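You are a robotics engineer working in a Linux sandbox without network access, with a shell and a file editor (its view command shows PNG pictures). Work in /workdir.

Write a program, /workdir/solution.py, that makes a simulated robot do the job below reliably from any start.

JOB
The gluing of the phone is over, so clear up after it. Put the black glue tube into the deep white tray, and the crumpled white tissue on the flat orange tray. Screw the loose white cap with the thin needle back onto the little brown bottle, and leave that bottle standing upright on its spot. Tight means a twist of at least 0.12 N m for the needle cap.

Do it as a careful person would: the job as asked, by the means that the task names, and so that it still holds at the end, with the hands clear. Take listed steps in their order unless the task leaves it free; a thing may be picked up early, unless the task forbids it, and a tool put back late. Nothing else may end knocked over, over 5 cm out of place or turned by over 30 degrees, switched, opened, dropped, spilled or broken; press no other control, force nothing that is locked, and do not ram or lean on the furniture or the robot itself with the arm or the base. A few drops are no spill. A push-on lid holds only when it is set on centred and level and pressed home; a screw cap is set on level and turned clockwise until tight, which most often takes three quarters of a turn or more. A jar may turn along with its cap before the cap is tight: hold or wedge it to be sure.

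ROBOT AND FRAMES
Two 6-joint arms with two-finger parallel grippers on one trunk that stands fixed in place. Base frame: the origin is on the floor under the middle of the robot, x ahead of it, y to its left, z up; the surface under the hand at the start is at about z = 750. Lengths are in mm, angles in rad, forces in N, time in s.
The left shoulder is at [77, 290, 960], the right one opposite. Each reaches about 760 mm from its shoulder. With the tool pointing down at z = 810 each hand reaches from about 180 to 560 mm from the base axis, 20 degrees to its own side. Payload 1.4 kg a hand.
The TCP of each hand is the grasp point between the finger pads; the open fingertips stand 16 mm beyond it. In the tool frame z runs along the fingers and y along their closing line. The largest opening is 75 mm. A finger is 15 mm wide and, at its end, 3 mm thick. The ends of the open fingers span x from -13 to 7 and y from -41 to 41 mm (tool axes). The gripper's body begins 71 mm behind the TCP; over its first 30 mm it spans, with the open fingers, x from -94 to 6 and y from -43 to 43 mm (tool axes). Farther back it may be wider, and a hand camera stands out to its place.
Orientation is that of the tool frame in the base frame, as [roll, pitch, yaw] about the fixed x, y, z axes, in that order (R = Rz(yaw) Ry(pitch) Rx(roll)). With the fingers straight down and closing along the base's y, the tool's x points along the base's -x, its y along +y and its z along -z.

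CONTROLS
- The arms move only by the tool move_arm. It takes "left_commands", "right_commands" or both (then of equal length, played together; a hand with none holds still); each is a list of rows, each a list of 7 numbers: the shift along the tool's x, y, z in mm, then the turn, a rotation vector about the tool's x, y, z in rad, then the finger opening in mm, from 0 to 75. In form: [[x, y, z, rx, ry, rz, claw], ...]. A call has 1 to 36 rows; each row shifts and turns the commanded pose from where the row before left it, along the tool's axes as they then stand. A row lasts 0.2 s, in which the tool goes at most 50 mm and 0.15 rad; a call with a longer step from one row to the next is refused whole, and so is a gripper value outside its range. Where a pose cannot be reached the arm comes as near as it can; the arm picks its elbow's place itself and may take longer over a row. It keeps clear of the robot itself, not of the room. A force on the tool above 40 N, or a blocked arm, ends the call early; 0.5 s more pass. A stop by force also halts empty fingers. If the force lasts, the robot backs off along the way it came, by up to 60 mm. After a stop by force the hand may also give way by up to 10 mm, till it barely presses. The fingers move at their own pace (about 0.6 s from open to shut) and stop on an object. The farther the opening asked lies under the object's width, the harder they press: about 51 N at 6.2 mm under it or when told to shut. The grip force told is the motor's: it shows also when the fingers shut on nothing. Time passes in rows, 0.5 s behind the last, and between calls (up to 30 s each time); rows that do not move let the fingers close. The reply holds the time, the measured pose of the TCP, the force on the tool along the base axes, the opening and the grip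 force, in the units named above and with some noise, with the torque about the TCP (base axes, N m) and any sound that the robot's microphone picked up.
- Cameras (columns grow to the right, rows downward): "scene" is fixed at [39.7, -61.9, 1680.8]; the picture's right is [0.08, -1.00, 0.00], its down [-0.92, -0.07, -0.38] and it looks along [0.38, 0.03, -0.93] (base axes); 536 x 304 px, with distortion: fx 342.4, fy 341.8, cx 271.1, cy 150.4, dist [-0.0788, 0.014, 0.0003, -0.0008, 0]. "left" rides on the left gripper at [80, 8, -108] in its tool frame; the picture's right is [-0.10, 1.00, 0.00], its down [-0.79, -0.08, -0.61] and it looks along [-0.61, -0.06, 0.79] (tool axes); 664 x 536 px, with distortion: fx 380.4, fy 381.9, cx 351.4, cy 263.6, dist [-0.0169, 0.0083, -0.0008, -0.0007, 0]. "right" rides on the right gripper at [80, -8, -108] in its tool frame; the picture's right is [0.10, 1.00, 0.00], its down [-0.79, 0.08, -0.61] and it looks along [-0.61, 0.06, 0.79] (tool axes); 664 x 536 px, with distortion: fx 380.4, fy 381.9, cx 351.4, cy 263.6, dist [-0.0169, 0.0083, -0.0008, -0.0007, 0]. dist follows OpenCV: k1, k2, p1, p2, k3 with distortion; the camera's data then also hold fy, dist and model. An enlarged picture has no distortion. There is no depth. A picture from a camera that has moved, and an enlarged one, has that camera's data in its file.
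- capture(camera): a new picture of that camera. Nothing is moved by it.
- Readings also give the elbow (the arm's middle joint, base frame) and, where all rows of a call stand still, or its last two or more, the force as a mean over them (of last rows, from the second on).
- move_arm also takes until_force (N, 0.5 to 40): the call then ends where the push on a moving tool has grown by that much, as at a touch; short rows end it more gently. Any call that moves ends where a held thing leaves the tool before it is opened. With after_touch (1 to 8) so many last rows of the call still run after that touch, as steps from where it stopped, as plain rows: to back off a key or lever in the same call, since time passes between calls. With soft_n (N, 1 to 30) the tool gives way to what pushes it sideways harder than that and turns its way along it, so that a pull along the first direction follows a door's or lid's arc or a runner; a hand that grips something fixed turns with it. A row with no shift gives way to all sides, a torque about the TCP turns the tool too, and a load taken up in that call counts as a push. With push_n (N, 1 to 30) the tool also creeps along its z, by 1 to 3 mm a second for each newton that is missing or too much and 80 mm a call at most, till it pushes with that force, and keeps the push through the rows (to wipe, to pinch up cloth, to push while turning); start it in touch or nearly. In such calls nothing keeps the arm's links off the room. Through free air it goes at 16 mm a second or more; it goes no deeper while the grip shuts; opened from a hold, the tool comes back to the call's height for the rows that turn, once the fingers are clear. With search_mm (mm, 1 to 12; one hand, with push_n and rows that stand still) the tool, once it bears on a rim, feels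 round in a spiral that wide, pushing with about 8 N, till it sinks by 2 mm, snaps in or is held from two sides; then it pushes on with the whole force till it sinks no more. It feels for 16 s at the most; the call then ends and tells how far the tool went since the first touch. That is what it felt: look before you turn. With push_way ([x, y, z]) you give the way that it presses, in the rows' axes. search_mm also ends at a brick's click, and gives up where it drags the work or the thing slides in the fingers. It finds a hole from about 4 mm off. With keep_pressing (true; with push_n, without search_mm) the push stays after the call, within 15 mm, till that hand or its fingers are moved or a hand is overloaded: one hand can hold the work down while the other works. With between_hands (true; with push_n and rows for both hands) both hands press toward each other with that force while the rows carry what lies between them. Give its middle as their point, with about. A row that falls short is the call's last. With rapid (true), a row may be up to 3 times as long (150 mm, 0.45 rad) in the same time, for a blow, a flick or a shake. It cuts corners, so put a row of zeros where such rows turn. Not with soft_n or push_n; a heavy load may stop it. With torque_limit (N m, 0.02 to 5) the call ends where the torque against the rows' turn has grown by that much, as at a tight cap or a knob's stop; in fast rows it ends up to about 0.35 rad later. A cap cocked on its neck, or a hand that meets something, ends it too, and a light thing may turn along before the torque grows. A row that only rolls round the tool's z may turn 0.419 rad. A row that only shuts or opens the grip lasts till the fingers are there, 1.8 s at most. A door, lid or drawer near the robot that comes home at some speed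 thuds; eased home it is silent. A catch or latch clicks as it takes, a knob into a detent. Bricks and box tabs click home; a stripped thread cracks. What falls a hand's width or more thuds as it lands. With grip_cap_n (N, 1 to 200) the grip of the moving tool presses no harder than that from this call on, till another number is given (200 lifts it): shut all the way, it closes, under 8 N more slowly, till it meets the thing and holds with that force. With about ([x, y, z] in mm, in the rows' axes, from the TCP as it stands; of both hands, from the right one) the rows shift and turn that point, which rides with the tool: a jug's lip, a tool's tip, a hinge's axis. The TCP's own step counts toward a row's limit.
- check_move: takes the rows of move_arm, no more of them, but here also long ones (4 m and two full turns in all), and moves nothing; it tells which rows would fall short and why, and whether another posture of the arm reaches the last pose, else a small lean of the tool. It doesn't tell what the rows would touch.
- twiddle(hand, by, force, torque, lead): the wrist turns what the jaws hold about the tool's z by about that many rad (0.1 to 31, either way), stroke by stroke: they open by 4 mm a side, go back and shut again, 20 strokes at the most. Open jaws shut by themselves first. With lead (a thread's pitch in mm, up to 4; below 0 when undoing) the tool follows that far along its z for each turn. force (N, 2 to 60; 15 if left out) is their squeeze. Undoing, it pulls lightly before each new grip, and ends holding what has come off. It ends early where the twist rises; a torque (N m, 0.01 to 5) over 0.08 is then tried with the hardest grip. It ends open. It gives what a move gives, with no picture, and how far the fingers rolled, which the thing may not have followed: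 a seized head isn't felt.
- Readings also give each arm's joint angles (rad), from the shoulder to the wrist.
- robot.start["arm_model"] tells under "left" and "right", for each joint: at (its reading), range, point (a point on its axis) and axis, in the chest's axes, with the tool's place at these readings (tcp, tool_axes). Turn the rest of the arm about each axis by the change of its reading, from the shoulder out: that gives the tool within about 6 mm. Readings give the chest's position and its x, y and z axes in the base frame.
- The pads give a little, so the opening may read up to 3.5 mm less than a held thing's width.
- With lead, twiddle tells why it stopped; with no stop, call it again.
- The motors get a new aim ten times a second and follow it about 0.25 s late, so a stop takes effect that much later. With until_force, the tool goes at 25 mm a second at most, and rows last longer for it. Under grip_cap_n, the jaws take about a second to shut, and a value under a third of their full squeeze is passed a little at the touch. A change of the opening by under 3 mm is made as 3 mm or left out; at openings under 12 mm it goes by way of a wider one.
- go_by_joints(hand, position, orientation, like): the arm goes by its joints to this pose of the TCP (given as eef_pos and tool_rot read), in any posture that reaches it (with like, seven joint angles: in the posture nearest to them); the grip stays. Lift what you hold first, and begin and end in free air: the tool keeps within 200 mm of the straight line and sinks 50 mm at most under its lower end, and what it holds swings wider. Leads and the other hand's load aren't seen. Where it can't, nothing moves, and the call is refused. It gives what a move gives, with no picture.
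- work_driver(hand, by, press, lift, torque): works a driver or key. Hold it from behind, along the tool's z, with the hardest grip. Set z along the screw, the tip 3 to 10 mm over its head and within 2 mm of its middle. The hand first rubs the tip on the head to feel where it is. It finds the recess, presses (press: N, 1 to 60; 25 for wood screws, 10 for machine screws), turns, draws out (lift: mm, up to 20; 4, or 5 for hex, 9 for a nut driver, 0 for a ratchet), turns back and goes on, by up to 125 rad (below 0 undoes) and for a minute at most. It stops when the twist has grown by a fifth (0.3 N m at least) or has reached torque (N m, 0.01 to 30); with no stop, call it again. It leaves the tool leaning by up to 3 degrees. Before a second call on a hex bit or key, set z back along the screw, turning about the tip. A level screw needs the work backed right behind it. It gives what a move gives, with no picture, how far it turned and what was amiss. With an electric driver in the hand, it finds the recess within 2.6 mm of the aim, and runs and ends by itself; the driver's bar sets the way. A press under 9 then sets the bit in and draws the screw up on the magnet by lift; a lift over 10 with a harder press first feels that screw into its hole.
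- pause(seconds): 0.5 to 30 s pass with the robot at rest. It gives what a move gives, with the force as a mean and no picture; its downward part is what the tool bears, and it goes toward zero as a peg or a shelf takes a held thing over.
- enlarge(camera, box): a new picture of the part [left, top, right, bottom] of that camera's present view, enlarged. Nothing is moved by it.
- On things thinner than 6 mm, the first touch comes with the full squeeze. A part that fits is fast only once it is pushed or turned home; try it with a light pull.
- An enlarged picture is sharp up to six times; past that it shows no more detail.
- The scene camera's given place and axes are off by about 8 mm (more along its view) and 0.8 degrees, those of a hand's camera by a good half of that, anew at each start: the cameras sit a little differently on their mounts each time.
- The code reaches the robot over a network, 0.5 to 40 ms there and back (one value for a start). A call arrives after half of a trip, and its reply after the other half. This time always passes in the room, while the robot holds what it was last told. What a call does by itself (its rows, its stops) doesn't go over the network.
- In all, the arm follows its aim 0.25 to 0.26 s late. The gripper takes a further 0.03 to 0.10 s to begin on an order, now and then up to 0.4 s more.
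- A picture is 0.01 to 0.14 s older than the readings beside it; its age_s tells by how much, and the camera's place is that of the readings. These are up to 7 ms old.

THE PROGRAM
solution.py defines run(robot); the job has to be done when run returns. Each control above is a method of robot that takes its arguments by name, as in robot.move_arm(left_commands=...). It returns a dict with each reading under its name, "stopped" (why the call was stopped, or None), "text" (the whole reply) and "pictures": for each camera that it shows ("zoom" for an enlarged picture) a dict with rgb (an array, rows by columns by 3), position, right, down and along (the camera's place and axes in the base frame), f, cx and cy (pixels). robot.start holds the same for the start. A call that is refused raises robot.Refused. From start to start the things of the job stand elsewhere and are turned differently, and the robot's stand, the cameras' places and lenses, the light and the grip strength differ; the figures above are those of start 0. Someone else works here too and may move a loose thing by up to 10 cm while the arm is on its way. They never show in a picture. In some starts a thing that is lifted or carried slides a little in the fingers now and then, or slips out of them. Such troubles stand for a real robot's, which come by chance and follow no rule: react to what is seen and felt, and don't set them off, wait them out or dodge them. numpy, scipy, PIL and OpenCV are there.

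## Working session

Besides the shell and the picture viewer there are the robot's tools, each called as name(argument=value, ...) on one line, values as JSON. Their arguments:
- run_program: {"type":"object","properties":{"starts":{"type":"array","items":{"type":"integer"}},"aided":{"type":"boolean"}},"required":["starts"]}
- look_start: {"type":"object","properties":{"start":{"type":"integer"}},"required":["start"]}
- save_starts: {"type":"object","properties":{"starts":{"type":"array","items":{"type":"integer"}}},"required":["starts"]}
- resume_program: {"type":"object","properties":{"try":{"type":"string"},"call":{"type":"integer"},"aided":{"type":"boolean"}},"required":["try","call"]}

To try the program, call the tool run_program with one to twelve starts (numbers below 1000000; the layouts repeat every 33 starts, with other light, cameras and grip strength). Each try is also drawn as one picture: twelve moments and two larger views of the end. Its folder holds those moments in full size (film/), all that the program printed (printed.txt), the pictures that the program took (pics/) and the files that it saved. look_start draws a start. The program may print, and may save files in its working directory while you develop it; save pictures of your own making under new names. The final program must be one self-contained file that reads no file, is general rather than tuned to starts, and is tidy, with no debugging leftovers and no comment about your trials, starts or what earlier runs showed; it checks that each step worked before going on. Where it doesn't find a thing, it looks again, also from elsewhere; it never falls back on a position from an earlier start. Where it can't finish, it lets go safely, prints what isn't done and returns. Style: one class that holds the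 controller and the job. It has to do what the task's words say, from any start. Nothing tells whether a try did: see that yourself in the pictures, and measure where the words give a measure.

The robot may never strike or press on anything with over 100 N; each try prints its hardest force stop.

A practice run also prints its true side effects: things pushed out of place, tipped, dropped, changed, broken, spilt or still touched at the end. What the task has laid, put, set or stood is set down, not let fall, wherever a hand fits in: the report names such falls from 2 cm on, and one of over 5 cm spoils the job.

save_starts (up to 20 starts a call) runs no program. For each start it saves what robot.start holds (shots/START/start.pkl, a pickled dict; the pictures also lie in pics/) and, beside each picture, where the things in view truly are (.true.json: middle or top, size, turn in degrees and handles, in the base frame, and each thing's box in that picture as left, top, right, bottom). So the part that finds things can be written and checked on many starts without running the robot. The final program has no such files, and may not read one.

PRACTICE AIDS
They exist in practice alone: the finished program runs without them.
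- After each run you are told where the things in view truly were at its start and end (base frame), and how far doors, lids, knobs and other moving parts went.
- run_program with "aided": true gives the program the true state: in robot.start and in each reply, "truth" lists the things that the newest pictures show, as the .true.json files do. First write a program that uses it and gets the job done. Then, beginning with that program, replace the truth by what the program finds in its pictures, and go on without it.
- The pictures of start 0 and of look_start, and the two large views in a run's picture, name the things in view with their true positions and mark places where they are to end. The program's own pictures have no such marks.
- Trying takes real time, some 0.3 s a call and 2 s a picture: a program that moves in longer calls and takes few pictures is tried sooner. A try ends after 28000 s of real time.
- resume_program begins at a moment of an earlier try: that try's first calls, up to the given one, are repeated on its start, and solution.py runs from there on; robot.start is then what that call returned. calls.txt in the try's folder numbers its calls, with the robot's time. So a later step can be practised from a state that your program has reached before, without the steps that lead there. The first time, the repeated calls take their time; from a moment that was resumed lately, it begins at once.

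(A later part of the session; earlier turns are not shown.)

View /workdir/runs/050_start36/all.png

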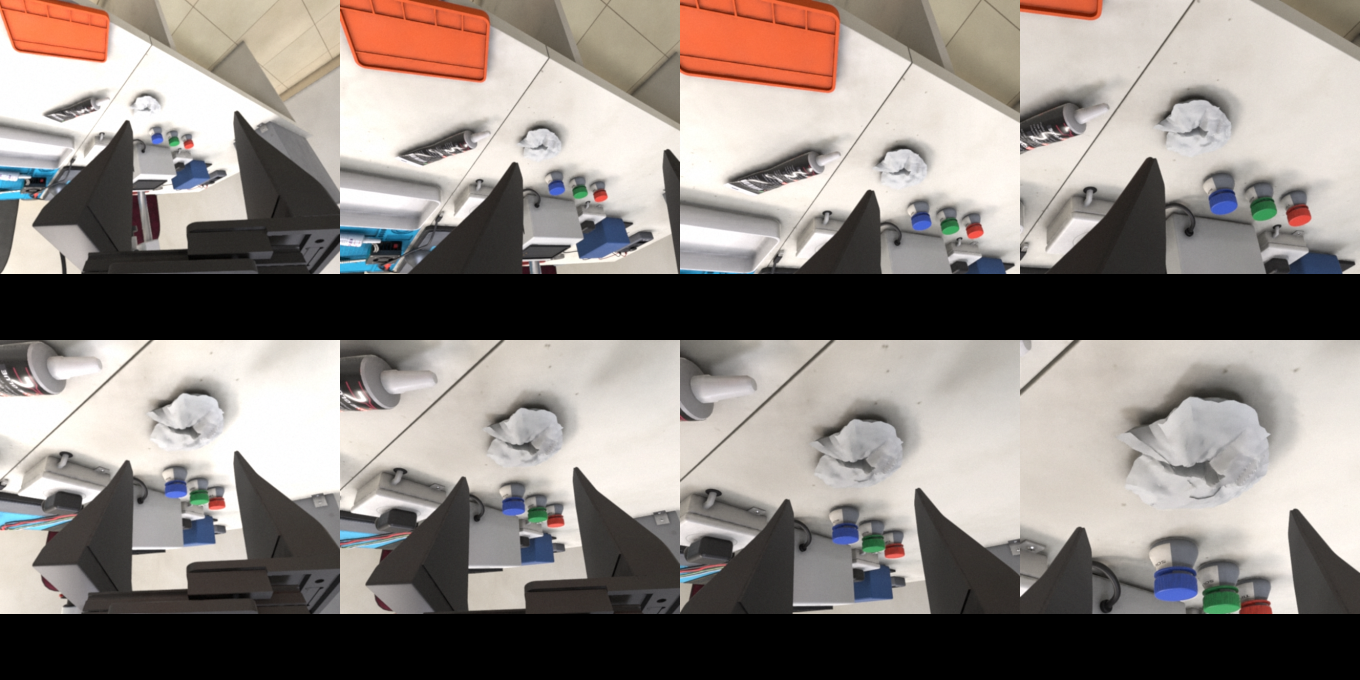

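```bash
cd /workdir; cat dev/p0_head.py dev/p1_geom.py
```

```text
"""Clears the bench after the gluing: tube into the white tray, tissue onto the orange tray, needle cap onto its bottle.

Poses are 4x4 matrices in the base frame, lengths in mm. The arms' readings are off by constant joint offsets and the
hand cameras sit off their given places, so both are first worked out from the pictures of a survey of the bench.
"""
from collections import Counter
from itertools import product
from types import SimpleNamespace as Bag

import cv2
import numpy as np
from scipy import ndimage
from scipy.spatial.transform import Rotation

HANDS = ("left", "right")
JOINTS = [0, 1, 3, 4, 5, 6]             # the readings that belong to real joints
FRICTION = np.array([4.5, 8.5, 6.5, 4, 4.5, 4.5]) * 1e-3    # how far each joint trails its command, in rad
GIVE = 1 / np.array([80, 80, 80, 10, 10, 10])               # how far each yields to a load, in rad / N m
FLEX = np.array([0.9, 0.9, 0.9, 8, 8, 8]) * 1e-3            # how far each gives unread under a load, in rad / N m
FINE = [1, 3, 4]                        # the joints that make the last small moves
STRAIGHT = 0.55                         # with the elbow bent less than this, in rad, the hand is not where it is read
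WRIST, SPAN = [-44, 0, -240], 555       # the wrist in the tool's frame, and how far from the shoulder it surely never gets
BACKLASH = 0.0022                       # half the free play of a joint, in rad
MASSES = np.array([1.47, 0.98, 0.47, 0.40, 0.72])           # of the links from the upper arm to the gripper, in kg
BENCH = 750.0
FAINT = 0.008                           # the change of tone a millimetre at which an edge counts by half
UP = np.array([0.0, 0.0, 1.0])
# A finger from its tip to its root, as (z, x of its back, thickness) in the tool's frame.
FINGER = ((16, -4, 3), (5, -11, 6), (-5, -18, 10), (-15, -27, 13), (-25, -37, 17), (-40, -56, 22), (-48, -76, 25), (-52, -95, 28))
TIPS = [0, 0, 14]                       # between the fingertips, in the tool's frame

# Things that are round about their z: convex parts from the foot up, as ((radius, height), ...) and visible creases.
CAP = ((((9.2, 0.0), (9.2, 9.5), (7.6, 10.9)), ((1, False),)),
       (((4.95, 10.9), (4.4, 14.9), (1.85, 17.0)), ((1, False),)),
       (((0.44, 17.0), (0.44, 28.8)), ()))
BOTTLE = ((((14.0, 0.0), (15.6, 1.4), (15.6, 32.8), (14.1, 37.2), (9.8, 41.1), (6.0, 43.0)), ()),
          (((6.0, 43.0), (6.0, 49.0), (5.0, 49.0)), ((1, False), (2, True))))
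TETHER = np.array([[-10, -2.4, 1.3], [-17, -2.9, -0.7], [-24, -2.6, -3.7], [-31, -1.8, -7.4], [-38, -1.0, -11.3],
                   [-45, -0.4, -15.0], [-51, 0.0, -18.0]])      # the stiff strap that leaves the cap toward its -x
CAP_LEAN = np.radians(18)               # the strap props the loose cap up so that it leans toward its +x
CAP_RISE = 9.2 * np.sin(CAP_LEAN)       # which lifts the middle of its foot by this much


def loop(length, width, count, square=0.0):
    """Points round an ellipse, or round a rectangle when square is near 1."""
    turns = (np.arange(count) + 0.5) * 2 * np.pi / count
    points = np.c_[np.cos(turns), np.sin(turns)]
    return points / (square * np.abs(points).max(1, keepdims=True) + 1 - square) * [length / 2, width / 2]


def rim(length, width, radius, step):
    """Evenly spaced points round a rectangle with rounded corners."""
    turns = np.linspace(0, 2 * np.pi, 41) + 0.01
    ways = np.c_[np.cos(turns), np.sin(turns)]
    points = np.sign(ways) * [length / 2 - radius, width / 2 - radius] + radius * ways
    along = np.r_[0, np.linalg.norm(np.diff(points, axis=0), axis=1).cumsum()]
    return np.stack([np.interp(np.arange(0, along[-1], step), along, values) for values in points.T], 1)


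def sides(start, end, count):
    """Points on a line and on its mirror image."""
    line = np.linspace(start, end, count)
    return np.r_[line, line * [1, -1]]


TUBE, TISSUE, WHITE_TRAY, ORANGE_TRAY, BROWN_BOTTLE, NEEDLE_CAP = NAMES = (
    "glue tube", "tissue", "white tray", "orange tray", "bottle", "needle cap")
# The things from above: their size, the turn after which they look the same, the least score of a sighting, and
# marks as (feature, height above the bench, weight, points).
KINDS = {
    TUBE: Bag(size=(142, 39, 28), symmetry=2 * np.pi, least=0.5, marks=(
        ("inked", 12, 0.12, np.r_[sides((-35, 10), (24, 8), 7), sides((-35, 3), (24, 3), 4)]),
        ("dark", 12, 0.13, sides((-30, 12), (28, 10), 9)), ("inked", 12, -0.13, sides((-30, 23), (38, 21), 9)),
        ("inked", 3, 0.08, np.r_[sides((-60, 14), (-42, 12), 3), sides((-60, 5), (-50, 5), 2)]),
        ("dark", 3, 0.07, sides((-61, 16), (-38, 14), 4)),
        ("inked", 3, -0.14, np.r_[sides((-66, 26), (-38, 24), 4), sides((-70, 3), (-70, 16), 4)]),
        ("inked", 24, 0.06, sides((24, 3), (32, 3), 3)), ("inked", 24, -0.09, sides((42, 3), (47, 5), 3)),
        ("bare", 12, -0.09, sides((46, 3), (68, 3), 5)), ("bare", 3, 0.09, sides((-84, 2), (-96, 8), 5)))),
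    TISSUE: Bag(size=(80, 64, 22), symmetry=np.pi, least=0.4, marks=(
        ("white", 12, 0.4, np.r_[loop(68, 52, 24), loop(44, 32, 12)]), ("white", 12, -0.35, loop(92, 76, 28)),
        ("rough", 12, 0.1, np.r_[loop(30, 24, 10), loop(12, 12, 4)]), ("bare", 12, 0.15, loop(116, 100, 24)))),
    WHITE_TRAY: Bag(size=(215, 125, 32), symmetry=np.pi, least=0.45, marks=(
        ("across", 28, -0.42, sides((-95, 61.5), (95, 61.5), 25)),
        ("across", 28, 0.28, sides((50, 106.5), (-50, 106.5), 14)[:, ::-1]),
        ("ridge", 28, 0.1, rim(211, 121, 11, 8)), ("ridge", 28, -0.08, rim(196, 106, 5, 12)),
        ("plain", 28, 0.12, rim(196, 106, 5, 16)))),
    ORANGE_TRAY: Bag(size=(118, 76, 11), symmetry=np.pi, least=0.5, marks=(
        ("orange", 9, 0.5, loop(112, 70, 40, 0.9)), ("orange", 9, -0.5, loop(125, 83, 40, 0.9)))),
    BROWN_BOTTLE: Bag(size=(32, 32, 72), symmetry=0.1, least=0.4, marks=(
        ("brown", 20, 0.55, np.r_[loop(22, 22, 12), loop(8, 8, 4)]), ("brown", 20, -0.2, loop(56, 56, 16)),
        ("bare", 20, 0.25, loop(84, 84, 20)))),
    NEEDLE_CAP: Bag(size=(20, 20, 31), symmetry=0.1, least=1.4, marks=(
        ("rough", 8, 0.4, np.r_[loop(14, 14, 10), loop(5, 5, 4)]), ("plain", 8, 0.15, loop(12, 12, 8)),
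        ("bare", 8, 0.45, np.r_[loop(46, 46, 16), loop(66, 66, 16)])))}
# How the things that go into the trays are held: the opening before, in and after the grip, the hardest squeeze, how far
# above the touch they are let go, and the holds to choose from as (pitch of the fingers, mm short of the thing's middle).
PITCHES = np.radians([0, 10, -10, 20, 30, 38])
GRIPS = {TUBE: Bag(wide=62, shut=0, loose=48, squeeze=28, above=0, holds=[*product(PITCHES, [0]), (np.radians(34), 25)]),
         TISSUE: Bag(wide=75, shut=24, loose=68, squeeze=28, above=10, holds=[*product(PITCHES, [-3])])}
ASLANT = 0.42                           # a cap that leans more than this in the fingers, in rad, is not seen well enough
SEATED = 43.0                           # the height of the cap's foot when it is screwed down
PRESS = 12                              # in N, what keeps the standing bottle from turning along with its cap
TWIST = 0.25                            # in N m, twice what the cap needs
WRING = 1.05                            # how far one hand turns the cap, in rad, before the other grips the bottle anew
CAP_WIDE = 44                           # the opening with which the fingers go round the loose cap
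MARGIN = 8                              # kept from everything that stands on the bench
CLUTTER = 90                            # the height taken for things that are not known
TALLEST = 125                           # the height at which they are passed over
PLATE = Bag(front=166, low=788, high=858)   # the slab that the arms stand on, which overhangs the bench
AREA = np.array([[440, 0], [300, 380]])     # the middle and half the size of the part of the bench in reach


class Setback(Exception):
    """A step did not work out."""


class BadHold(Setback):
    """What a hand holds has to be laid down and taken anew."""


class ClearUp:
    def __init__(self, robot):
        self.robot = robot
        self.state = dict(robot.start)
        self.bench = BENCH
        self.things = {}
        self.clutter = None
        self.lost = False               # a thing is missing, so that a new survey is due
        self.fallen = set()             # what has slipped out and not been set down since
        self.tried = Counter()          # how often each way of taking a thing has been tried
        self.strap = 0.0                # the way that the strap points once the cap is on
        self.stand = None               # where the bottle stood before it was capped
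        self.twist = 0.0                # the most that the cap has been turned with, in N m
        self.arms = {hand: self.read_arm(hand) for hand in HANDS}

    # ---------------------------------------------------------------- poses and kinematics

    @staticmethod
    def frame(position=(0, 0, 0), turn=(0, 0, 0)):
        """A pose from a position and a rotation vector or matrix."""
        pose = np.eye(4)
        turn = np.array(turn, float)
        pose[:3, :3] = turn if turn.ndim == 2 else cv2.Rodrigues(turn)[0]
        pose[:3, 3] = position
        return pose

    @staticmethod
    def turn_of(pose):
        return Rotation.from_matrix(pose[:3, :3]).as_rotvec()

    @staticmethod
    def carry(pose, points):
        return np.asarray(points, float) @ pose[:3, :3].T + pose[:3, 3]

    @staticmethod
    def bearing(way):
        return np.arctan2(way[1], way[0])

    @staticmethod
    def wrap(angle, period=2 * np.pi):
        return (angle + period / 2) % period - period / 2

    def heading(self, pose):
        """The way that the camera of a tool at this pose faces."""
        return self.bearing(pose[:3, 1]) - np.pi / 2

    def tool(self, position, heading=0.0, pitch=0.0, roll=0.0):
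        """A tool pose: the camera faces along the heading, and pitch swings the fingers from down to ahead."""
        return self.frame(position, Rotation.from_euler("ZYX", [heading, -pitch, roll]).as_matrix() * [-1, 1, -1])

    def shifted(self, pose, shift):
        return self.frame(shift) @ pose

    def reading(self, hand):
        turn = Rotation.from_euler("xyz", self.state[hand + "_tool_rot"]).as_matrix()
        return self.frame(self.state[hand + "_eef_pos"], turn)

    def joints(self, hand):
        """The joint readings, made finer by the tool's pose. The first joint bears no weight and lags by its play."""
        arm = self.arms[hand]
        angles = self.invert(hand, self.reading(hand), np.array(self.state[hand + "_joint angles"])[JOINTS])[0]
        angles[0] = arm.swivel = np.clip(arm.swivel, angles[0] - BACKLASH, angles[0] + BACKLASH)
        return angles

    def camera_reading(self, picture):
        axes = np.array([picture["right"], picture["down"], picture["along"]]).T
        return self.frame(picture["position"], Rotation.from_matrix(axes).as_matrix())

    def read_arm(self, hand):
        model = self.state["arm_model"][hand]
        chest = self.frame(self.state["chest position"], np.array(self.state["chest axes"]).T)
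        axes = np.array(model["axis"])[JOINTS] @ chest[:3, :3].T
        home = chest @ self.frame(model["tcp"], Rotation.from_matrix(np.array(model["tool_axes"]).T).as_matrix())
        mount = np.linalg.inv(self.reading(hand)) @ self.camera_reading(self.state["pictures"][hand])
        return Bag(at=np.array(model["at"])[JOINTS], limits=np.array(model["range"])[JOINTS], home=home,
                   axes=axes / np.linalg.norm(axes, axis=1, keepdims=True),
                   points=self.carry(chest, np.array(model["point"])[JOINTS]), given_mount=mount, mount=mount,
                   offsets=np.zeros(6), lead=np.zeros(6), press=0.0, swivel=model["at"][0], opening=75.0,
                   load=None, parked=False, side=1 if hand == "left" else -1)

    def chain(self, hand, angles):
        """The tool's pose at these joint angles, and a point on each joint's axis with that axis."""
        arm, pose, points, axes = self.arms[hand], np.eye(4), [], []
        for point, axis, change in zip(arm.points, arm.axes, angles - arm.at):
            points.append(self.carry(pose, point))
            axes.append(pose[:3, :3] @ axis)
            turn = cv2.Rodrigues(axis * change)[0]
            pose = pose @ self.frame(point - turn @ point, turn)
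        return pose @ arm.home, np.array(points), np.array(axes)

    def sag(self, hand, angles):
        """How far the arm's own weight turns each joint beyond its reading."""
        pose, points, axes = self.chain(hand, angles)
        middles = np.array([points[1:3].mean(0), points[2:4].mean(0), points[4], points[5], self.carry(pose, [-44, 0, -95])])
        levers = np.cross(axes[:, None], middles - points[:, None])[..., 2]
        loads = -9.81e-3 * np.triu(levers, -1) @ MASSES
        return FLEX * loads + BACKLASH * np.tanh(loads / 0.1)

    def invert(self, hand, pose, angles):
        for _ in range(20):
            now, points, axes = self.chain(hand, angles)
            miss = np.r_[pose[:3, 3] - now[:3, 3], 200 * cv2.Rodrigues(pose[:3, :3] @ now[:3, :3].T)[0].ravel()]
            if np.linalg.norm(miss) < 0.02:
                return angles, True
            slope = np.r_[np.cross(axes, now[:3, 3] - points).T, 200 * axes.T]
            step = np.linalg.solve(slope.T @ slope + 20 * np.eye(6), slope.T @ miss)
            angles = angles + step * min(1.0, 0.5 / np.abs(step).max())
        return angles, False

    def solve(self, hand, pose):
        """The joint readings that truly put the tool at this pose, and their room to the limits (below 0: none)."""
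        arm = self.arms[hand]
        if np.linalg.norm(self.carry(pose, WRIST) - arm.points[0] - 40 * UP) > SPAN:
            return arm.at, -1.0
        outward, heading = self.bearing(pose[:3, 3] - arm.points[0]), self.heading(pose)
        first = np.array([-outward, 0.6, 1.7, 0.9, np.pi / 2, self.wrap(heading - outward)])
        angles, solved = self.invert(hand, pose, first)
        angles = angles - arm.offsets - self.sag(hand, angles - arm.offsets)
        angles -= 2 * np.pi * np.round((angles - arm.limits.mean(1)) / (2 * np.pi))
        room = min((angles - arm.limits[:, 0]).min(), (arm.limits[:, 1] - angles).min(), (angles[2] - STRAIGHT) / 2)
        return angles, room if solved else -1.0

    def solve_or_fail(self, hand, pose):
        angles, room = self.solve(hand, pose)
        if room < 0:
            raise Setback(f"the {hand} arm does not reach {pose[:3, 3].round()}")
        return angles

    def reaches(self, hand, *poses):
        return all(self.solve(hand, pose)[1] > 0.05 for pose in poses)

    def levers(self, hand, angles):
        """How the fingertips move with each joint, in mm / rad."""
        pose, points, axes = self.chain(hand, angles)
        return np.cross(axes, self.carry(pose, TIPS) - points)

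    def true_tool(self, hand, angles=None):
        angles = self.joints(hand) if angles is None else angles
        return self.chain(hand, angles + self.arms[hand].offsets + self.sag(hand, angles))[0]

    # ---------------------------------------------------------------- moving

    def call(self, control, **arguments):
        reply = getattr(self.robot, control)(**arguments)
        self.state.update(reply)
        return reply

    def play(self, hand, postures, pace=1.0, rest=0, press=0.0, **options):
        """Takes the arm through these joint postures, from where it is. Tells why it was stopped, if it was.

        Friction keeps each joint behind its command, so the command leads it in the way that it is to go. It also
        leads the soft joints by what makes the fingertips press straight down with this force.
        """
        def pressing(angles, force):
            return -1e-3 * force * GIVE * self.levers(hand, angles)[:, 2]

        arm, angles = self.arms[hand], self.joints(hand)
        arm.parked = False
        lead, aims = arm.lead, [angles + arm.lead + pressing(angles, arm.press)]
        for before, after in zip([angles, *postures], postures):
            way = np.sign(after - before) * (np.abs(after - before) > 0.001)
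            lead = np.where(way * lead < 0.6 * FRICTION * way ** 2, way * FRICTION, lead)
            aims.append(after + lead + pressing(after, press))
        poses, rows = [self.chain(hand, aim)[0] for aim in aims], []
        for before, after in zip(poses, poses[1:]):
            step = np.linalg.inv(before) @ after
            turn = self.turn_of(step)
            count = int(max(np.linalg.norm(step[:3, 3]) / 45, np.linalg.norm(turn) / 0.14) / pace) + 1
            for k in range(count):
                shift = cv2.Rodrigues(-turn * k / count)[0] @ step[:3, 3] / count
                rows.append([*shift.tolist(), *(turn / count).tolist(), float(arm.opening)])
        rows += [[0.0] * 6 + [float(arm.opening)]] * rest
        stopped = None
        while rows and not stopped:
            stopped = self.call("move_arm", **{hand + "_commands": rows[:36]}, **options)["stopped"]
            rows = rows[36:]
        arm.press = (press if postures else arm.press) * (not stopped)
        lag = aims[-1] - self.joints(hand) - pressing(aims[-1], arm.press)
        arm.lead = np.clip(lag, -2 * FRICTION, 2 * FRICTION) * (not stopped)
        return stopped

    def follow(self, hand, postures, **options):
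        """Plays the postures to their end. A soft load that only sags is taken for a lost one, so that stop is checked."""
        stopped = self.play(hand, postures, **options)
        for _ in range(3):
            if postures and stopped and "left the tool" in stopped and self.holds(hand):
                postures = postures[np.abs(postures - self.joints(hand)).max(1).argmin():]
                stopped = self.play(hand, postures, **options)
        if stopped:
            raise Setback(f"the {hand} arm was stopped: {stopped}")
        if postures and np.linalg.norm(self.offset(hand, self.true_tool(hand, postures[-1]))) > 18:
            raise Setback(f"the {hand} arm fell short")

    def postures(self, hand, poses):
        return [self.solve_or_fail(hand, pose) for pose in poses]

    def line(self, hand, pose, **options):
        """A straight move of the tool."""
        self.follow(hand, self.postures(hand, [pose]), **options)

    def between(self, hand, start, end):
        """Postures that lead evenly from one to another."""
        goal, here = self.chain(hand, end)[0], self.chain(hand, start)[0]
        span = max(np.linalg.norm(goal[:3, 3] - here[:3, 3]) / 34, np.abs(end - start).max() / 0.11,
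                   np.linalg.norm(self.turn_of(np.linalg.inv(here) @ goal)) / 0.11)
        return list(np.linspace(start, end, int(span) + 2)[1:])

    def swing(self, hand, pose):
        """A move through free air."""
        self.follow(hand, self.between(hand, self.joints(hand), self.solve_or_fail(hand, pose)), rest=1)

    def offset(self, hand, pose):
        """The way from the fingertips to where this pose has them."""
        return self.carry(pose, TIPS) - self.carry(self.true_tool(hand), TIPS)

    def inch(self, hand, pose, **options):
        """A small move of the fingertips to a pose. Joints stick and slip, so as few as will do take part."""
        angles = self.joints(hand)
        angles[FINE] += np.linalg.solve(self.levers(hand, angles)[FINE].T, self.offset(hand, pose))
        self.follow(hand, [angles], pace=0.15, rest=1, **options)

    def settle(self, hand, pose, within=0.8):
        """Corrects for the joints' friction and sag until the downward fingers are at the pose."""
        for _ in range(5):
            miss = np.linalg.norm(self.offset(hand, pose) * [1, 1, 0.6])
            if miss > 5 or np.linalg.norm(self.turn_of(np.linalg.inv(pose) @ self.true_tool(hand))) > 0.025:
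                self.line(hand, pose, pace=0.3, rest=1)
            elif miss > within:
                self.inch(hand, pose)

    def grip(self, hand, opening, **options):
        self.arms[hand].opening = opening
        self.play(hand, [], rest=2, **options)

    def relax(self, hand):
        """Sets the command to where the arm is, so that it does not spring when it lets go."""
        try:
            self.call("go_by_joints", hand=hand, position=self.state[hand + "_eef_pos"],
                      orientation=self.state[hand + "_tool_rot"], like=self.state[hand + "_joint angles"])
        except self.robot.Refused:
            self.play(hand, [self.joints(hand)])
        self.arms[hand].lead, self.arms[hand].press = np.zeros(6), 0.0

    def touch(self, hand, force=3, rows=7):
        """Creeps straight down until the hand, or what it holds, rests on something."""
        self.follow(hand, [], rest=rows, push_n=force, push_way=(-self.true_tool(hand)[2, :3]).tolist())
        self.relax(hand)
```

```bash
cd /workdir; cat dev/p2_cam.py dev/p3_fit.py
```

```text
    # ---------------------------------------------------------------- pictures

    def view_of(self, hand, picture):
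        """A picture without distortion, with the joint readings of its moment."""
        rgb = np.ascontiguousarray(picture["rgb"], np.uint8)
        lens = np.array([[picture["f"], 0, picture["cx"]], [0, picture.get("fy", picture["f"]), picture["cy"]], [0, 0, 1]])
        if "dist" in picture:
            maps = cv2.initUndistortRectifyMap(lens, np.array(picture["dist"]), None, lens, rgb.shape[1::-1], cv2.CV_32FC1)
            rgb = cv2.remap(rgb, *maps, cv2.INTER_CUBIC, borderMode=cv2.BORDER_REPLICATE)
        view = Bag(hand=hand, rgb=rgb, lens=lens, angles=self.joints(hand), opening=self.state[hand + "_opening"],
                   load=self.arms[hand].load)
        view.tool = self.true_tool(hand, view.angles)
        view.pose = view.tool @ self.arms[hand].mount
        return view

    def look(self, hand):
        return self.view_of(hand, self.robot.capture(camera=hand)["pictures"][hand])

    def zoom(self, hand, point, span):
        """An enlarged picture, some span mm high, round this point."""
        whole = self.view_of(hand, self.robot.start["pictures"][hand])
        size = np.array(whole.rgb.shape[1::-1])
        half = size / size[1] * span / 2 * whole.lens[0, 0] / np.linalg.norm(point - whole.pose[:3, 3])
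        half = np.clip(half, size / 12, size / 2)
        middle = np.clip(self.project(whole, point), half, size - half)
        box = np.r_[middle - half, middle + half].round().astype(int).tolist()
        return self.view_of(hand, self.robot.enlarge(camera=hand, box=box)["pictures"]["zoom"])

    @staticmethod
    def project(view, points):
        local = (np.asarray(points, float) - view.pose[:3, 3]) @ view.pose[:3, :3] @ view.lens.T
        return local[..., :2] / np.maximum(local[..., 2:], 1e-3)

    @staticmethod
    def rays(view, pixels):
        pixels = np.asarray(pixels, float)
        return np.concatenate([pixels, np.ones_like(pixels[..., :1])], -1) @ np.linalg.inv(view.lens).T @ view.pose[:3, :3].T

    def on_level(self, view, pixels, height):
        """Where the rays through these pixels meet a level plane."""
        rays, eye = self.rays(view, pixels), view.pose[:3, 3]
        return eye + rays * (height - eye[2]) / np.minimum(rays[..., 2:], -1e-3)

    # ---------------------------------------------------------------- calibration

    def find_gripper(self, hand, views):
        """Marks the open gripper, which is dark in all of these pictures, and finds its two fingertips."""
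        arm = self.arms[hand]
        greys = np.array([cv2.cvtColor(view.rgb, cv2.COLOR_RGB2GRAY) for view in views], np.float32)
        greys /= np.percentile(greys[:, :260], 70, axis=(1, 2), keepdims=True)
        grey = np.sort(greys, axis=0)[-2]
        labels = ndimage.label(grey < 0.62)[0]
        body = labels == np.bincount(labels[-100:][labels[-100:] > 0]).argmax()
        arm.free = cv2.dilate(ndimage.binary_fill_holes(body).astype(np.uint8), np.ones((9, 9))) == 0
        arm.tips = []
        for side in (-1, 1):
            point = np.array([7.0, side * (views[0].opening / 2 + 1.7), 16.0])
            corner = self.project(views[0], self.carry(views[0].tool, point)).astype(int) - 55
            patch = np.s_[corner[1]:corner[1] + 110, corner[0]:corner[0] + 110]
            fine = cv2.resize(grey[patch], None, fx=4, fy=4, interpolation=cv2.INTER_CUBIC)
            near = cv2.resize(cv2.dilate(body[patch].astype(np.uint8), np.ones((3, 3))), None, fx=4, fy=4) > 0
            rows, columns = np.nonzero(near & (fine < (np.median(fine[~near]) + np.median(fine[near])) / 2))
            tip = np.array([columns[rows < rows.min() + 14].mean() + 0.5, rows.min()]) / 4 - 0.5 + corner
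            arm.tips.append((point, (np.linalg.inv(views[0].lens) @ [*tip, 1])[:2]))

    def match(self, views):
        """Spots seen in three or more pictures, as rows of (picture, spot, x / z, y / z in the camera)."""
        sift, matcher, spots, root = cv2.SIFT_create(900, contrastThreshold=0.02), cv2.BFMatcher(), [], {}
        for view in views:
            grey = cv2.cvtColor(view.rgb, cv2.COLOR_RGB2GRAY)
            keys, marks = sift.detectAndCompute(grey, self.arms[view.hand].free.astype(np.uint8))
            pixels = np.array([key.pt for key in keys]).reshape(-1, 2) - 0.25
            spots.append(((pixels - view.lens[:2, 2]) / np.diag(view.lens)[:2], marks, self.on_level(view, pixels, BENCH + 20)))

        def find(spot):
            while root.setdefault(spot, spot) != spot:
                spot = root[spot]
            return spot

        for i, (here, marks, places) in enumerate(spots):
            for j, (there, others, other_places) in enumerate(spots[:i]):
                if min(len(here), len(there)) < 12:
                    continue
                pairs = np.array([(best.queryIdx, best.trainIdx) for best, second in matcher.knnMatch(marks, others, k=2)
                                  if best.distance < 0.75 * second.distance], int).reshape(-1, 2)
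                pairs = pairs[np.linalg.norm(places[pairs[:, 0]] - other_places[pairs[:, 1]], axis=1) < 150]
                if len(pairs) < 12:
                    continue
                agree = cv2.findEssentialMat(here[pairs[:, 0]], there[pairs[:, 1]], np.eye(3), cv2.RANSAC, 0.999, 0.003)[1]
                if agree is not None and agree.sum() >= 10:
                    for a, b in pairs[agree.ravel() > 0].tolist():
                        root[find((i, a))] = find((j, b))
        tracks = {}
        for spot in list(root):
            tracks.setdefault(find(spot), []).append(spot)
        tracks = [track for track in tracks.values() if 3 <= len(track) == len({i for i, _ in track})]
        return np.array([(i, n, *spots[i][0][k]) for n, track in enumerate(tracks) for i, k in track]).reshape(-1, 4)

    def calibrate(self, views):
        """Bundle adjustment for each arm's joint offsets and camera mount, with a little play in every picture."""
        for hand in HANDS:
            self.find_gripper(hand, [view for view in views if view.hand == hand])
        seen = self.match(views)
        if len(seen) < 100:
            raise Setback("the pictures share too little to calibrate the arms")
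        which, spot, where = seen[:, 0].astype(int), seen[:, 1].astype(int), seen[:, 2:]
        focal, count = views[0].lens[0, 0], spot.max() + 1
        spread = np.array(([0.02, 0.005, 0.005, 0.03, 0.03, 0.04, 4, 4, 7] + [0.005] * 3) * 2 + [0.0013] * 6 * len(views))
        sagged = [view.angles + self.sag(view.hand, view.angles) for view in views]
        columns = np.array([np.r_[12 * HANDS.index(view.hand) + np.arange(12), 24 + 6 * i + np.arange(6)]
                            for i, view in enumerate(views)])

        def mount(hand, own):
            return self.arms[hand].given_mount @ self.frame(own[6:9], own[9:12])

        def cameras(values):
            return np.array([self.chain(view.hand, angles + own[:6] + own[12:])[0] @ mount(view.hand, own)
                             for view, angles, own in zip(views, sagged, values)])

        def errors(poses, points):
            local = np.einsum("nij,ni->nj", poses[which, :3, :3], points[spot] - poses[which, :3, 3])
            return (local[:, :2] / np.maximum(local[:, 2:], 20) - where) * focal / 0.5

        def tip_errors(values):
            found = []
            for k, hand in enumerate(HANDS):
                for point, ray in self.arms[hand].tips:
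                    local = self.carry(np.linalg.inv(mount(hand, values[12 * k:])), point)
                    found += list((local[:2] / local[2] - ray) * focal / 0.3)
            return np.array(found)

        def per_spot(values):
            total = np.zeros((count, *values.shape[1:]))
            np.add.at(total, spot, values)
            return total

        values = np.zeros(len(spread))
        poses = cameras(values[columns])
        rays = np.einsum("nij,nj->ni", poses[which, :3, :3], np.c_[where, np.ones(len(where))])
        points = per_spot(poses[which, :3, 3] + rays * (BENCH + 20 - poses[which, 2, 3:]) / np.minimum(rays[:, 2:], -0.1))
        points /= np.bincount(spot)[:, None]
        for step in range(18):
            poses = cameras(values[columns])
            error = errors(poses, points)
            weight = 1 / np.sqrt(1 + (error ** 2).sum(1, keepdims=True) / max(1.5, 60 * 0.7 ** step) ** 2)
            by_camera = np.zeros((len(seen), 2, len(values)))
            for k, nudge in enumerate(np.eye(18) * 1e-3):
                moved = errors(cameras(values[columns] + nudge * spread[columns]), points)
                by_camera[np.arange(len(seen)), :, columns[which, k]] = (moved - error) / 1e-3 * weight
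            by_point = np.stack([(errors(poses, points + nudge) - error) / 0.01 * weight for nudge in np.eye(3) * 0.01], -1)
            error, tips = error * weight, tip_errors(values)
            by_tip = np.stack([(tip_errors(values + nudge) - tips) / 1e-3 for nudge in np.diag(spread) * 1e-3], -1)
            inverse = np.linalg.inv(per_spot(by_point.transpose(0, 2, 1) @ by_point) + 1e-4 * np.eye(3))
            link = per_spot(by_camera.transpose(0, 2, 1) @ by_point)
            pull = per_spot(np.einsum("nai,na->ni", by_point, error))
            flat = by_camera.reshape(-1, len(values))
            normal = flat.T @ flat + by_tip.T @ by_tip + np.eye(len(values))
            normal -= np.tensordot(link @ inverse, link, ([0, 2], [0, 2]))
            slope = flat.T @ error.ravel() + by_tip.T @ tips + values / spread - np.einsum("pik,pk->i", link @ inverse, pull)
            change = -np.linalg.solve(normal, slope)
            values += change * spread
            points -= np.einsum("pij,pj->pi", inverse, pull + change @ link)
        for k, hand in enumerate(HANDS):
            self.arms[hand].offsets, self.arms[hand].mount = values[12 * k:12 * k + 6], mount(hand, values[12 * k:])
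        for view, pose in zip(views, cameras(values[columns])):
            view.pose, view.tool = pose, pose @ np.linalg.inv(self.arms[view.hand].mount)
        heights = points[np.linalg.norm(points[:, :2] - AREA[0], axis=1) < 500, 2]
        self.bench = float(np.clip(np.percentile([BENCH, *heights[np.abs(heights - BENCH) < 22]], 17), BENCH - 12, BENCH + 4))
        self.dbg = Bag(values=values, points=points, err=errors(poses, points) * .5, which=which, spot=spot, cov=np.linalg.inv(normal), spread=spread)  # DBG

    def park(self, hand):
        arm = self.arms[hand]
        if not arm.parked:
            self.travel(hand, self.tool([220, 410 * arm.side, 985], 0.6 * arm.side, 0.15))
            arm.parked = True

    def make_way(self, hand):
        self.park(HANDS[hand == "left"])

    def survey(self):
        """Pictures of the whole bench from both hands, in postures that differ in every joint."""
        stations = ((230, 250, 970, 15, 3, 0), (400, 310, 970, -5, 25, 12), (400, 330, 940, -65, 12, -8),
                    (440, 150, 980, -25, 32, -10), (390, 90, 940, 50, 18, 10), (400, -20, 950, -5, 12, -10),
                    (270, 0, 960, -35, 0, 8), (300, 120, 930, -95, 22, 0), (350, 170, 980, 5, 42, 0))
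        views = []
        for hand in HANDS:
            self.make_way(hand)
            side = self.arms[hand].side
            for x, y, z, *angles in stations:
                pose = self.tool([x, y * side, z], *np.radians(angles) * [side, 1, side])
                if self.solve(hand, pose)[1] > 0:
                    self.swing(hand, pose)
                    views.append(self.look(hand))
        return views

    # ---------------------------------------------------------------- fitting round things to a picture

    def outline(self, view, shape, pose, step=4.0):
        """Points (in the thing's frame) on the visible edges of a round thing, and the edges' normals in the picture."""
        angles = np.arange(48) * np.pi / 24
        circle = np.c_[np.cos(angles), np.sin(angles)]
        eye = self.carry(np.linalg.inv(pose), view.pose[:3, 3])
        facing = circle @ eye[:2] > 0.35 * np.linalg.norm(eye[:2])
        points, normals, nearer = [], [], []
        for profile, creases in shape[::-1]:
            rings = np.concatenate([np.c_[radius * circle, np.full(48, height)] for radius, height in profile])
            pixels = self.project(view, self.carry(pose, rings)).astype(np.float32)
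            hull = cv2.convexHull(pixels, returnPoints=False)[:, 0]
            sides = list(zip(hull, np.roll(hull, -1)))
            for ring, whole in creases:
                index = 48 * ring + np.arange(48)
                sides += list(zip(index[facing | whole], np.roll(index, -1)[facing | whole]))
            ahead = 0.0
            for a, b in sides:
                along = pixels[b] - pixels[a]
                length = max(float(np.linalg.norm(along)), 1e-6)
                for share in np.arange(ahead, length, step) / length:
                    pixel = (pixels[a] + share * along).tolist()
                    if all(cv2.pointPolygonTest(other, pixel, True) < -step / 2 for other in nearer):
                        points.append(rings[a] + share * (rings[b] - rings[a]))
                        normals.append([along[1] / length, -along[0] / length])
                ahead = (ahead - length) % step
            nearer.append(pixels[hull])
        return np.array(points).reshape(-1, 3), np.array(normals).reshape(-1, 2)

    @staticmethod
    def tones(view, blur=1.0):
        """The picture in logarithms, where contrasts do not depend on the light. Burnt-out parts get their fringe's hue."""
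        tones, burnt = np.log(view.rgb.astype(np.float32) + 20), view.rgb > 249
        distance = cv2.distanceTransform(1 - burnt.any(2).astype(np.uint8), cv2.DIST_L1, 3)
        fringe = tones[(distance > 1) & (distance < 6)]
        fringe = fringe[np.ptp(fringe, axis=1) < 0.45]
        if len(fringe):
            hue = np.median(fringe - fringe[:, 1:2], 0)
            tones = np.where(burnt, (tones - hue).max(2, keepdims=True) + hue, tones)
        return cv2.GaussianBlur(tones, (0, 0), blur)

    @staticmethod
    def sample(image, pixels):
        return cv2.remap(image, np.asarray(pixels, np.float32), None, cv2.INTER_LINEAR, borderMode=cv2.BORDER_REPLICATE)

    def edges(self, tones, pixels, normals, reach):
        """The nearest clear edge along each normal, and its contrast."""
        steps = np.arange(-reach - 1, reach + 1.01, 0.5)
        across, along = pixels[:, None] + steps[:, None] * normals[:, None], normals[:, None, ::-1] * [1, -1]
        profile = sum(self.sample(tones, across + k * along) for k in (-2, 0, 2)) / 3
        contrast, steps = np.linalg.norm(profile[:, 4:] - profile[:, :-4], axis=2), steps[2:-2]
        liking = np.minimum(contrast, 0.12 + 0.1 * contrast) * np.exp(-(steps / reach) ** 2)
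        peak = (contrast[:, 1:-1] >= contrast[:, :-2]) & (contrast[:, 1:-1] >= contrast[:, 2:])
        best, rows = (liking[:, 1:-1] * peak).argmax(1) + 1, np.arange(len(pixels))
        before, top, after = (contrast[rows, best + k] for k in (-1, 0, 1))
        fine = np.clip(0.25 * (before - after) / np.minimum(before - 2 * top + after, -1e-9), -0.25, 0.25)
        return pixels + normals * (steps[best] + fine)[:, None], top * peak[rows, best - 1]

    def fit(self, view, shape, pose, spread, hidden=None, reaches=(10, 8, 6, 4, 3, 3)):
        """Fits a round thing's place and lean to the picture's edges. spread: how far each may be off, in its frame.

        Returns the pose and the share of the outline that lies on edges.
        """
        tones, size = self.tones(view), np.array(view.rgb.shape[1::-1])
        change, spread, share = np.zeros(5), np.array(spread, float), 0.0

        def moved(change):
            return pose @ self.frame(change[:3], [*change[3:], 0])

        for reach in reaches:
            points, normals = self.outline(view, shape, moved(change))
            pixels = self.project(view, self.carry(moved(change), points))
            shown = ((pixels > 3) & (pixels < size - 4)).all(1)
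            if hidden is not None:
                shown[shown] = ~hidden[pixels[shown, 1].astype(int), pixels[shown, 0].astype(int)]
            if shown.sum() < 25:
                return moved(change), 0.0
            points, normals = points[shown], normals[shown]
            found, contrast = self.edges(tones, pixels[shown], normals, reach)

            def gaps(change):
                return ((self.project(view, self.carry(moved(change), points)) - found) * normals).sum(1)

            for _ in range(3):
                gap = gaps(change)
                weight = np.minimum(contrast / 0.05, 1) / np.hypot(1, gap / (reach / 4)) / max(1.5, reach / 2)
                slope = np.stack([(gaps(change + nudge) - gap) / 1e-3 for nudge in np.diag(spread) * 1e-3], 1) * weight[:, None]
                change = change - spread * np.linalg.solve(slope.T @ slope + np.eye(5), slope.T @ (gap * weight) + change / spread)
            share = float(np.mean((np.abs(gaps(change)) < 1.2) & (contrast > 0.02)))
        return moved(change), share

    @staticmethod
    def slide(terms, reach):
        """Slides sets of pixels over their feature maps together. Returns the weighted sum of their means for each shift."""
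        sides = 2 * np.broadcast_to(reach, 2) + 1
        total = np.zeros(sides[::-1], np.float32)
        for weight, image, pixels in terms:
            image = image * np.float32(weight / len(pixels))
            for corner in np.round(pixels).astype(int) - reach:
                (x0, y0), (x1, y1) = np.maximum(-corner, 0), np.clip(image.shape[::-1] - corner, 0, sides)
                if x0 < x1 and y0 < y1:
                    total[y0:y1, x0:x1] += image[corner[1] + y0:corner[1] + y1, corner[0] + x0:corner[0] + x1]
        return total

    def scale(self, view, point):
        """Pixels to the millimetre at this point."""
        return view.lens[0, 0] / ((point - view.pose[:3, 3]) @ view.pose[:3, 2])

    @staticmethod
    def shrunk(view, factor):
        small = Bag(**vars(view))
        small.rgb = cv2.resize(view.rgb, None, fx=factor, fy=factor, interpolation=cv2.INTER_AREA)
        small.lens = np.array([[factor, 0, factor / 2 - 0.5], [0, factor, factor / 2 - 0.5], [0, 0, 1]]) @ view.lens
        return small

    def edge_terms(self, view, shape, pose, maps):
        """An outline's pixels, sorted to the maps of edges that run their way."""
        points, normals = self.outline(view, shape, pose, 2.5)
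        pixels = self.project(view, self.carry(pose, points))
        bins = np.round(np.arctan2(normals[:, 1], normals[:, 0]) / np.pi * len(maps)).astype(int) % len(maps)
        return [(np.mean(bins == k), image, pixels[bins == k]) for k, image in enumerate(maps) if (bins == k).any()]

    def edge_maps(self, view, full):
        """For six directions, how clear an edge lies across it, from 0 to 1 at this contrast a pixel."""
        tones = self.tones(view, 0.8)
        right, down = cv2.Sobel(tones, -1, 1, 0) / 8, cv2.Sobel(tones, -1, 0, 1) / 8
        slopes = [np.linalg.norm(right * np.cos(a) + down * np.sin(a), axis=2) for a in np.arange(6, dtype=np.float32) * np.pi / 6]
        clear = [np.clip((slopes[k] - slopes[k - 3]) / full, -0.5, 1).astype(np.float32) for k in range(6)]
        return [cv2.GaussianBlur(cv2.dilate(image, np.ones((2, 2))), (0, 0), 0.8) for image in clear]

    def cap_maps(self, view, scale):
        """Where the picture is like the needle (thin and dark) and like the strap (thin and bluer than around)."""
        tones = self.tones(view, 0.6)
        grey, blue = tones.mean(2), cv2.GaussianBlur(tones[..., 2] + tones[..., 1] - 2 * tones[..., 0], (0, 0), max(0.5 * scale, 0.8))

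        def disc(width):
            return cv2.getStructuringElement(cv2.MORPH_ELLIPSE, (2 * int(width * scale / 2) + 3,) * 2)

        needle = np.clip(cv2.morphologyEx(grey, cv2.MORPH_BLACKHAT, disc(2.0)) / 0.4, 0, 1)
        strap = np.clip(cv2.morphologyEx(blue, cv2.MORPH_TOPHAT, disc(6.0)) / 0.2, 0, 1)
        return cv2.dilate(needle, np.ones((2, 2))), cv2.GaussianBlur(cv2.dilate(strap, disc(2.0)), (0, 0), scale)

    def resting_cap(self, place, heading):
        turn = Rotation.from_euler("ZY", [heading, CAP_LEAN]).as_matrix()
        return self.frame([place[0], place[1], self.bench + CAP_RISE], turn)

    def slid(self, view, pose, terms, reach):
        """The pose, moved at its height to where its pixels suit their maps best, and how well they do."""
        total, moved = self.slide(terms, reach), pose.copy()
        shift = np.array(np.unravel_index(total.argmax(), total.shape))[::-1] - reach
        moved[:3, 3] = self.on_level(view, self.project(view, pose[:3, 3]) + shift, pose[2, 3])
        return moved, float(total.max())

    def find_cap(self, view, guesses, reach, spread=(4, 4, 4, 0.12, 0.08), hidden=None):
        """The cap in an enlarged picture, turned like one of the guessed poses and within reach mm of it."""
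        small = self.shrunk(view, min(1.0, 3.0 / self.scale(view, guesses[0][:3, 3])))
        scale = self.scale(small, guesses[0][:3, 3])
        edges, (needle, strap) = self.edge_maps(small, 0.04), self.cap_maps(small, scale)
        marks = ((1, needle, np.outer(np.linspace(18, 28, 8), UP)), (-0.3, needle, np.outer([30.5, 32], UP)), (1, strap, TETHER))
        best = (-1.0, None)
        for pose in guesses:
            for span in (reach, 4):
                terms = [(weight, image, self.project(small, self.carry(pose, points))) for weight, image, points in marks]
                pose, score = self.slid(small, pose, terms + self.edge_terms(small, CAP, pose, edges), int(span * scale))
            best = max(best, (score, pose), key=lambda found: found[0])
        pose, share = self.fit(view, CAP, best[1], spread, hidden)
        return pose, share, best[0]

    def find_bottle(self, view, guess, reach, hidden=None, lean=0.03):
        """The upright bottle in an enlarged picture, within reach mm of the guess."""
        small = self.shrunk(view, min(1.0, 2.0 / self.scale(view, guess)))
        scale, pose, tones = self.scale(small, guess), self.frame(guess), self.tones(small)
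        edges = self.edge_maps(small, 0.06)
        brown = tones[..., 0] - tones[..., 2]
        brown = np.clip((brown - np.median(brown)) / 0.15, 0, 1)
        for span in (reach, 4):
            body = self.project(small, self.carry(pose, [[x, y, z] for x in (-8, 8) for y in (-8, 8) for z in (5, 15, 25, 35)]))
            pose, score = self.slid(small, pose, self.edge_terms(small, BOTTLE, pose, edges) + [(1, brown, body)], int(span * scale))
        pose, share = self.fit(view, BOTTLE, pose, [4, 4, 4, lean, lean], hidden)
        return pose, share, score

    def covered(self, view, solids=()):
        """The part of a picture that the gripper and these other solids may cover."""
        mask, half = np.zeros(view.rgb.shape[:2], np.uint8), view.opening / 2
        parts = [[(x, side * (half + y), z) for z, back, wide in ((16.5, -4, 4), (-45, -85, 26), (-66, -95, 26))
                  for x in (back, 7.5) for y in (-0.5, wide)] for side in (-1, 1)]
        parts.append(list(product((-94, 6), (-48, 48), (-59, -100))))
        for solid in [self.carry(view.tool, part) for part in parts] + list(solids):
            cv2.fillConvexPoly(mask, cv2.convexHull(np.clip(self.project(view, solid), -9e3, 9e3).astype(np.int32)), 1)
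        return mask > 0
```

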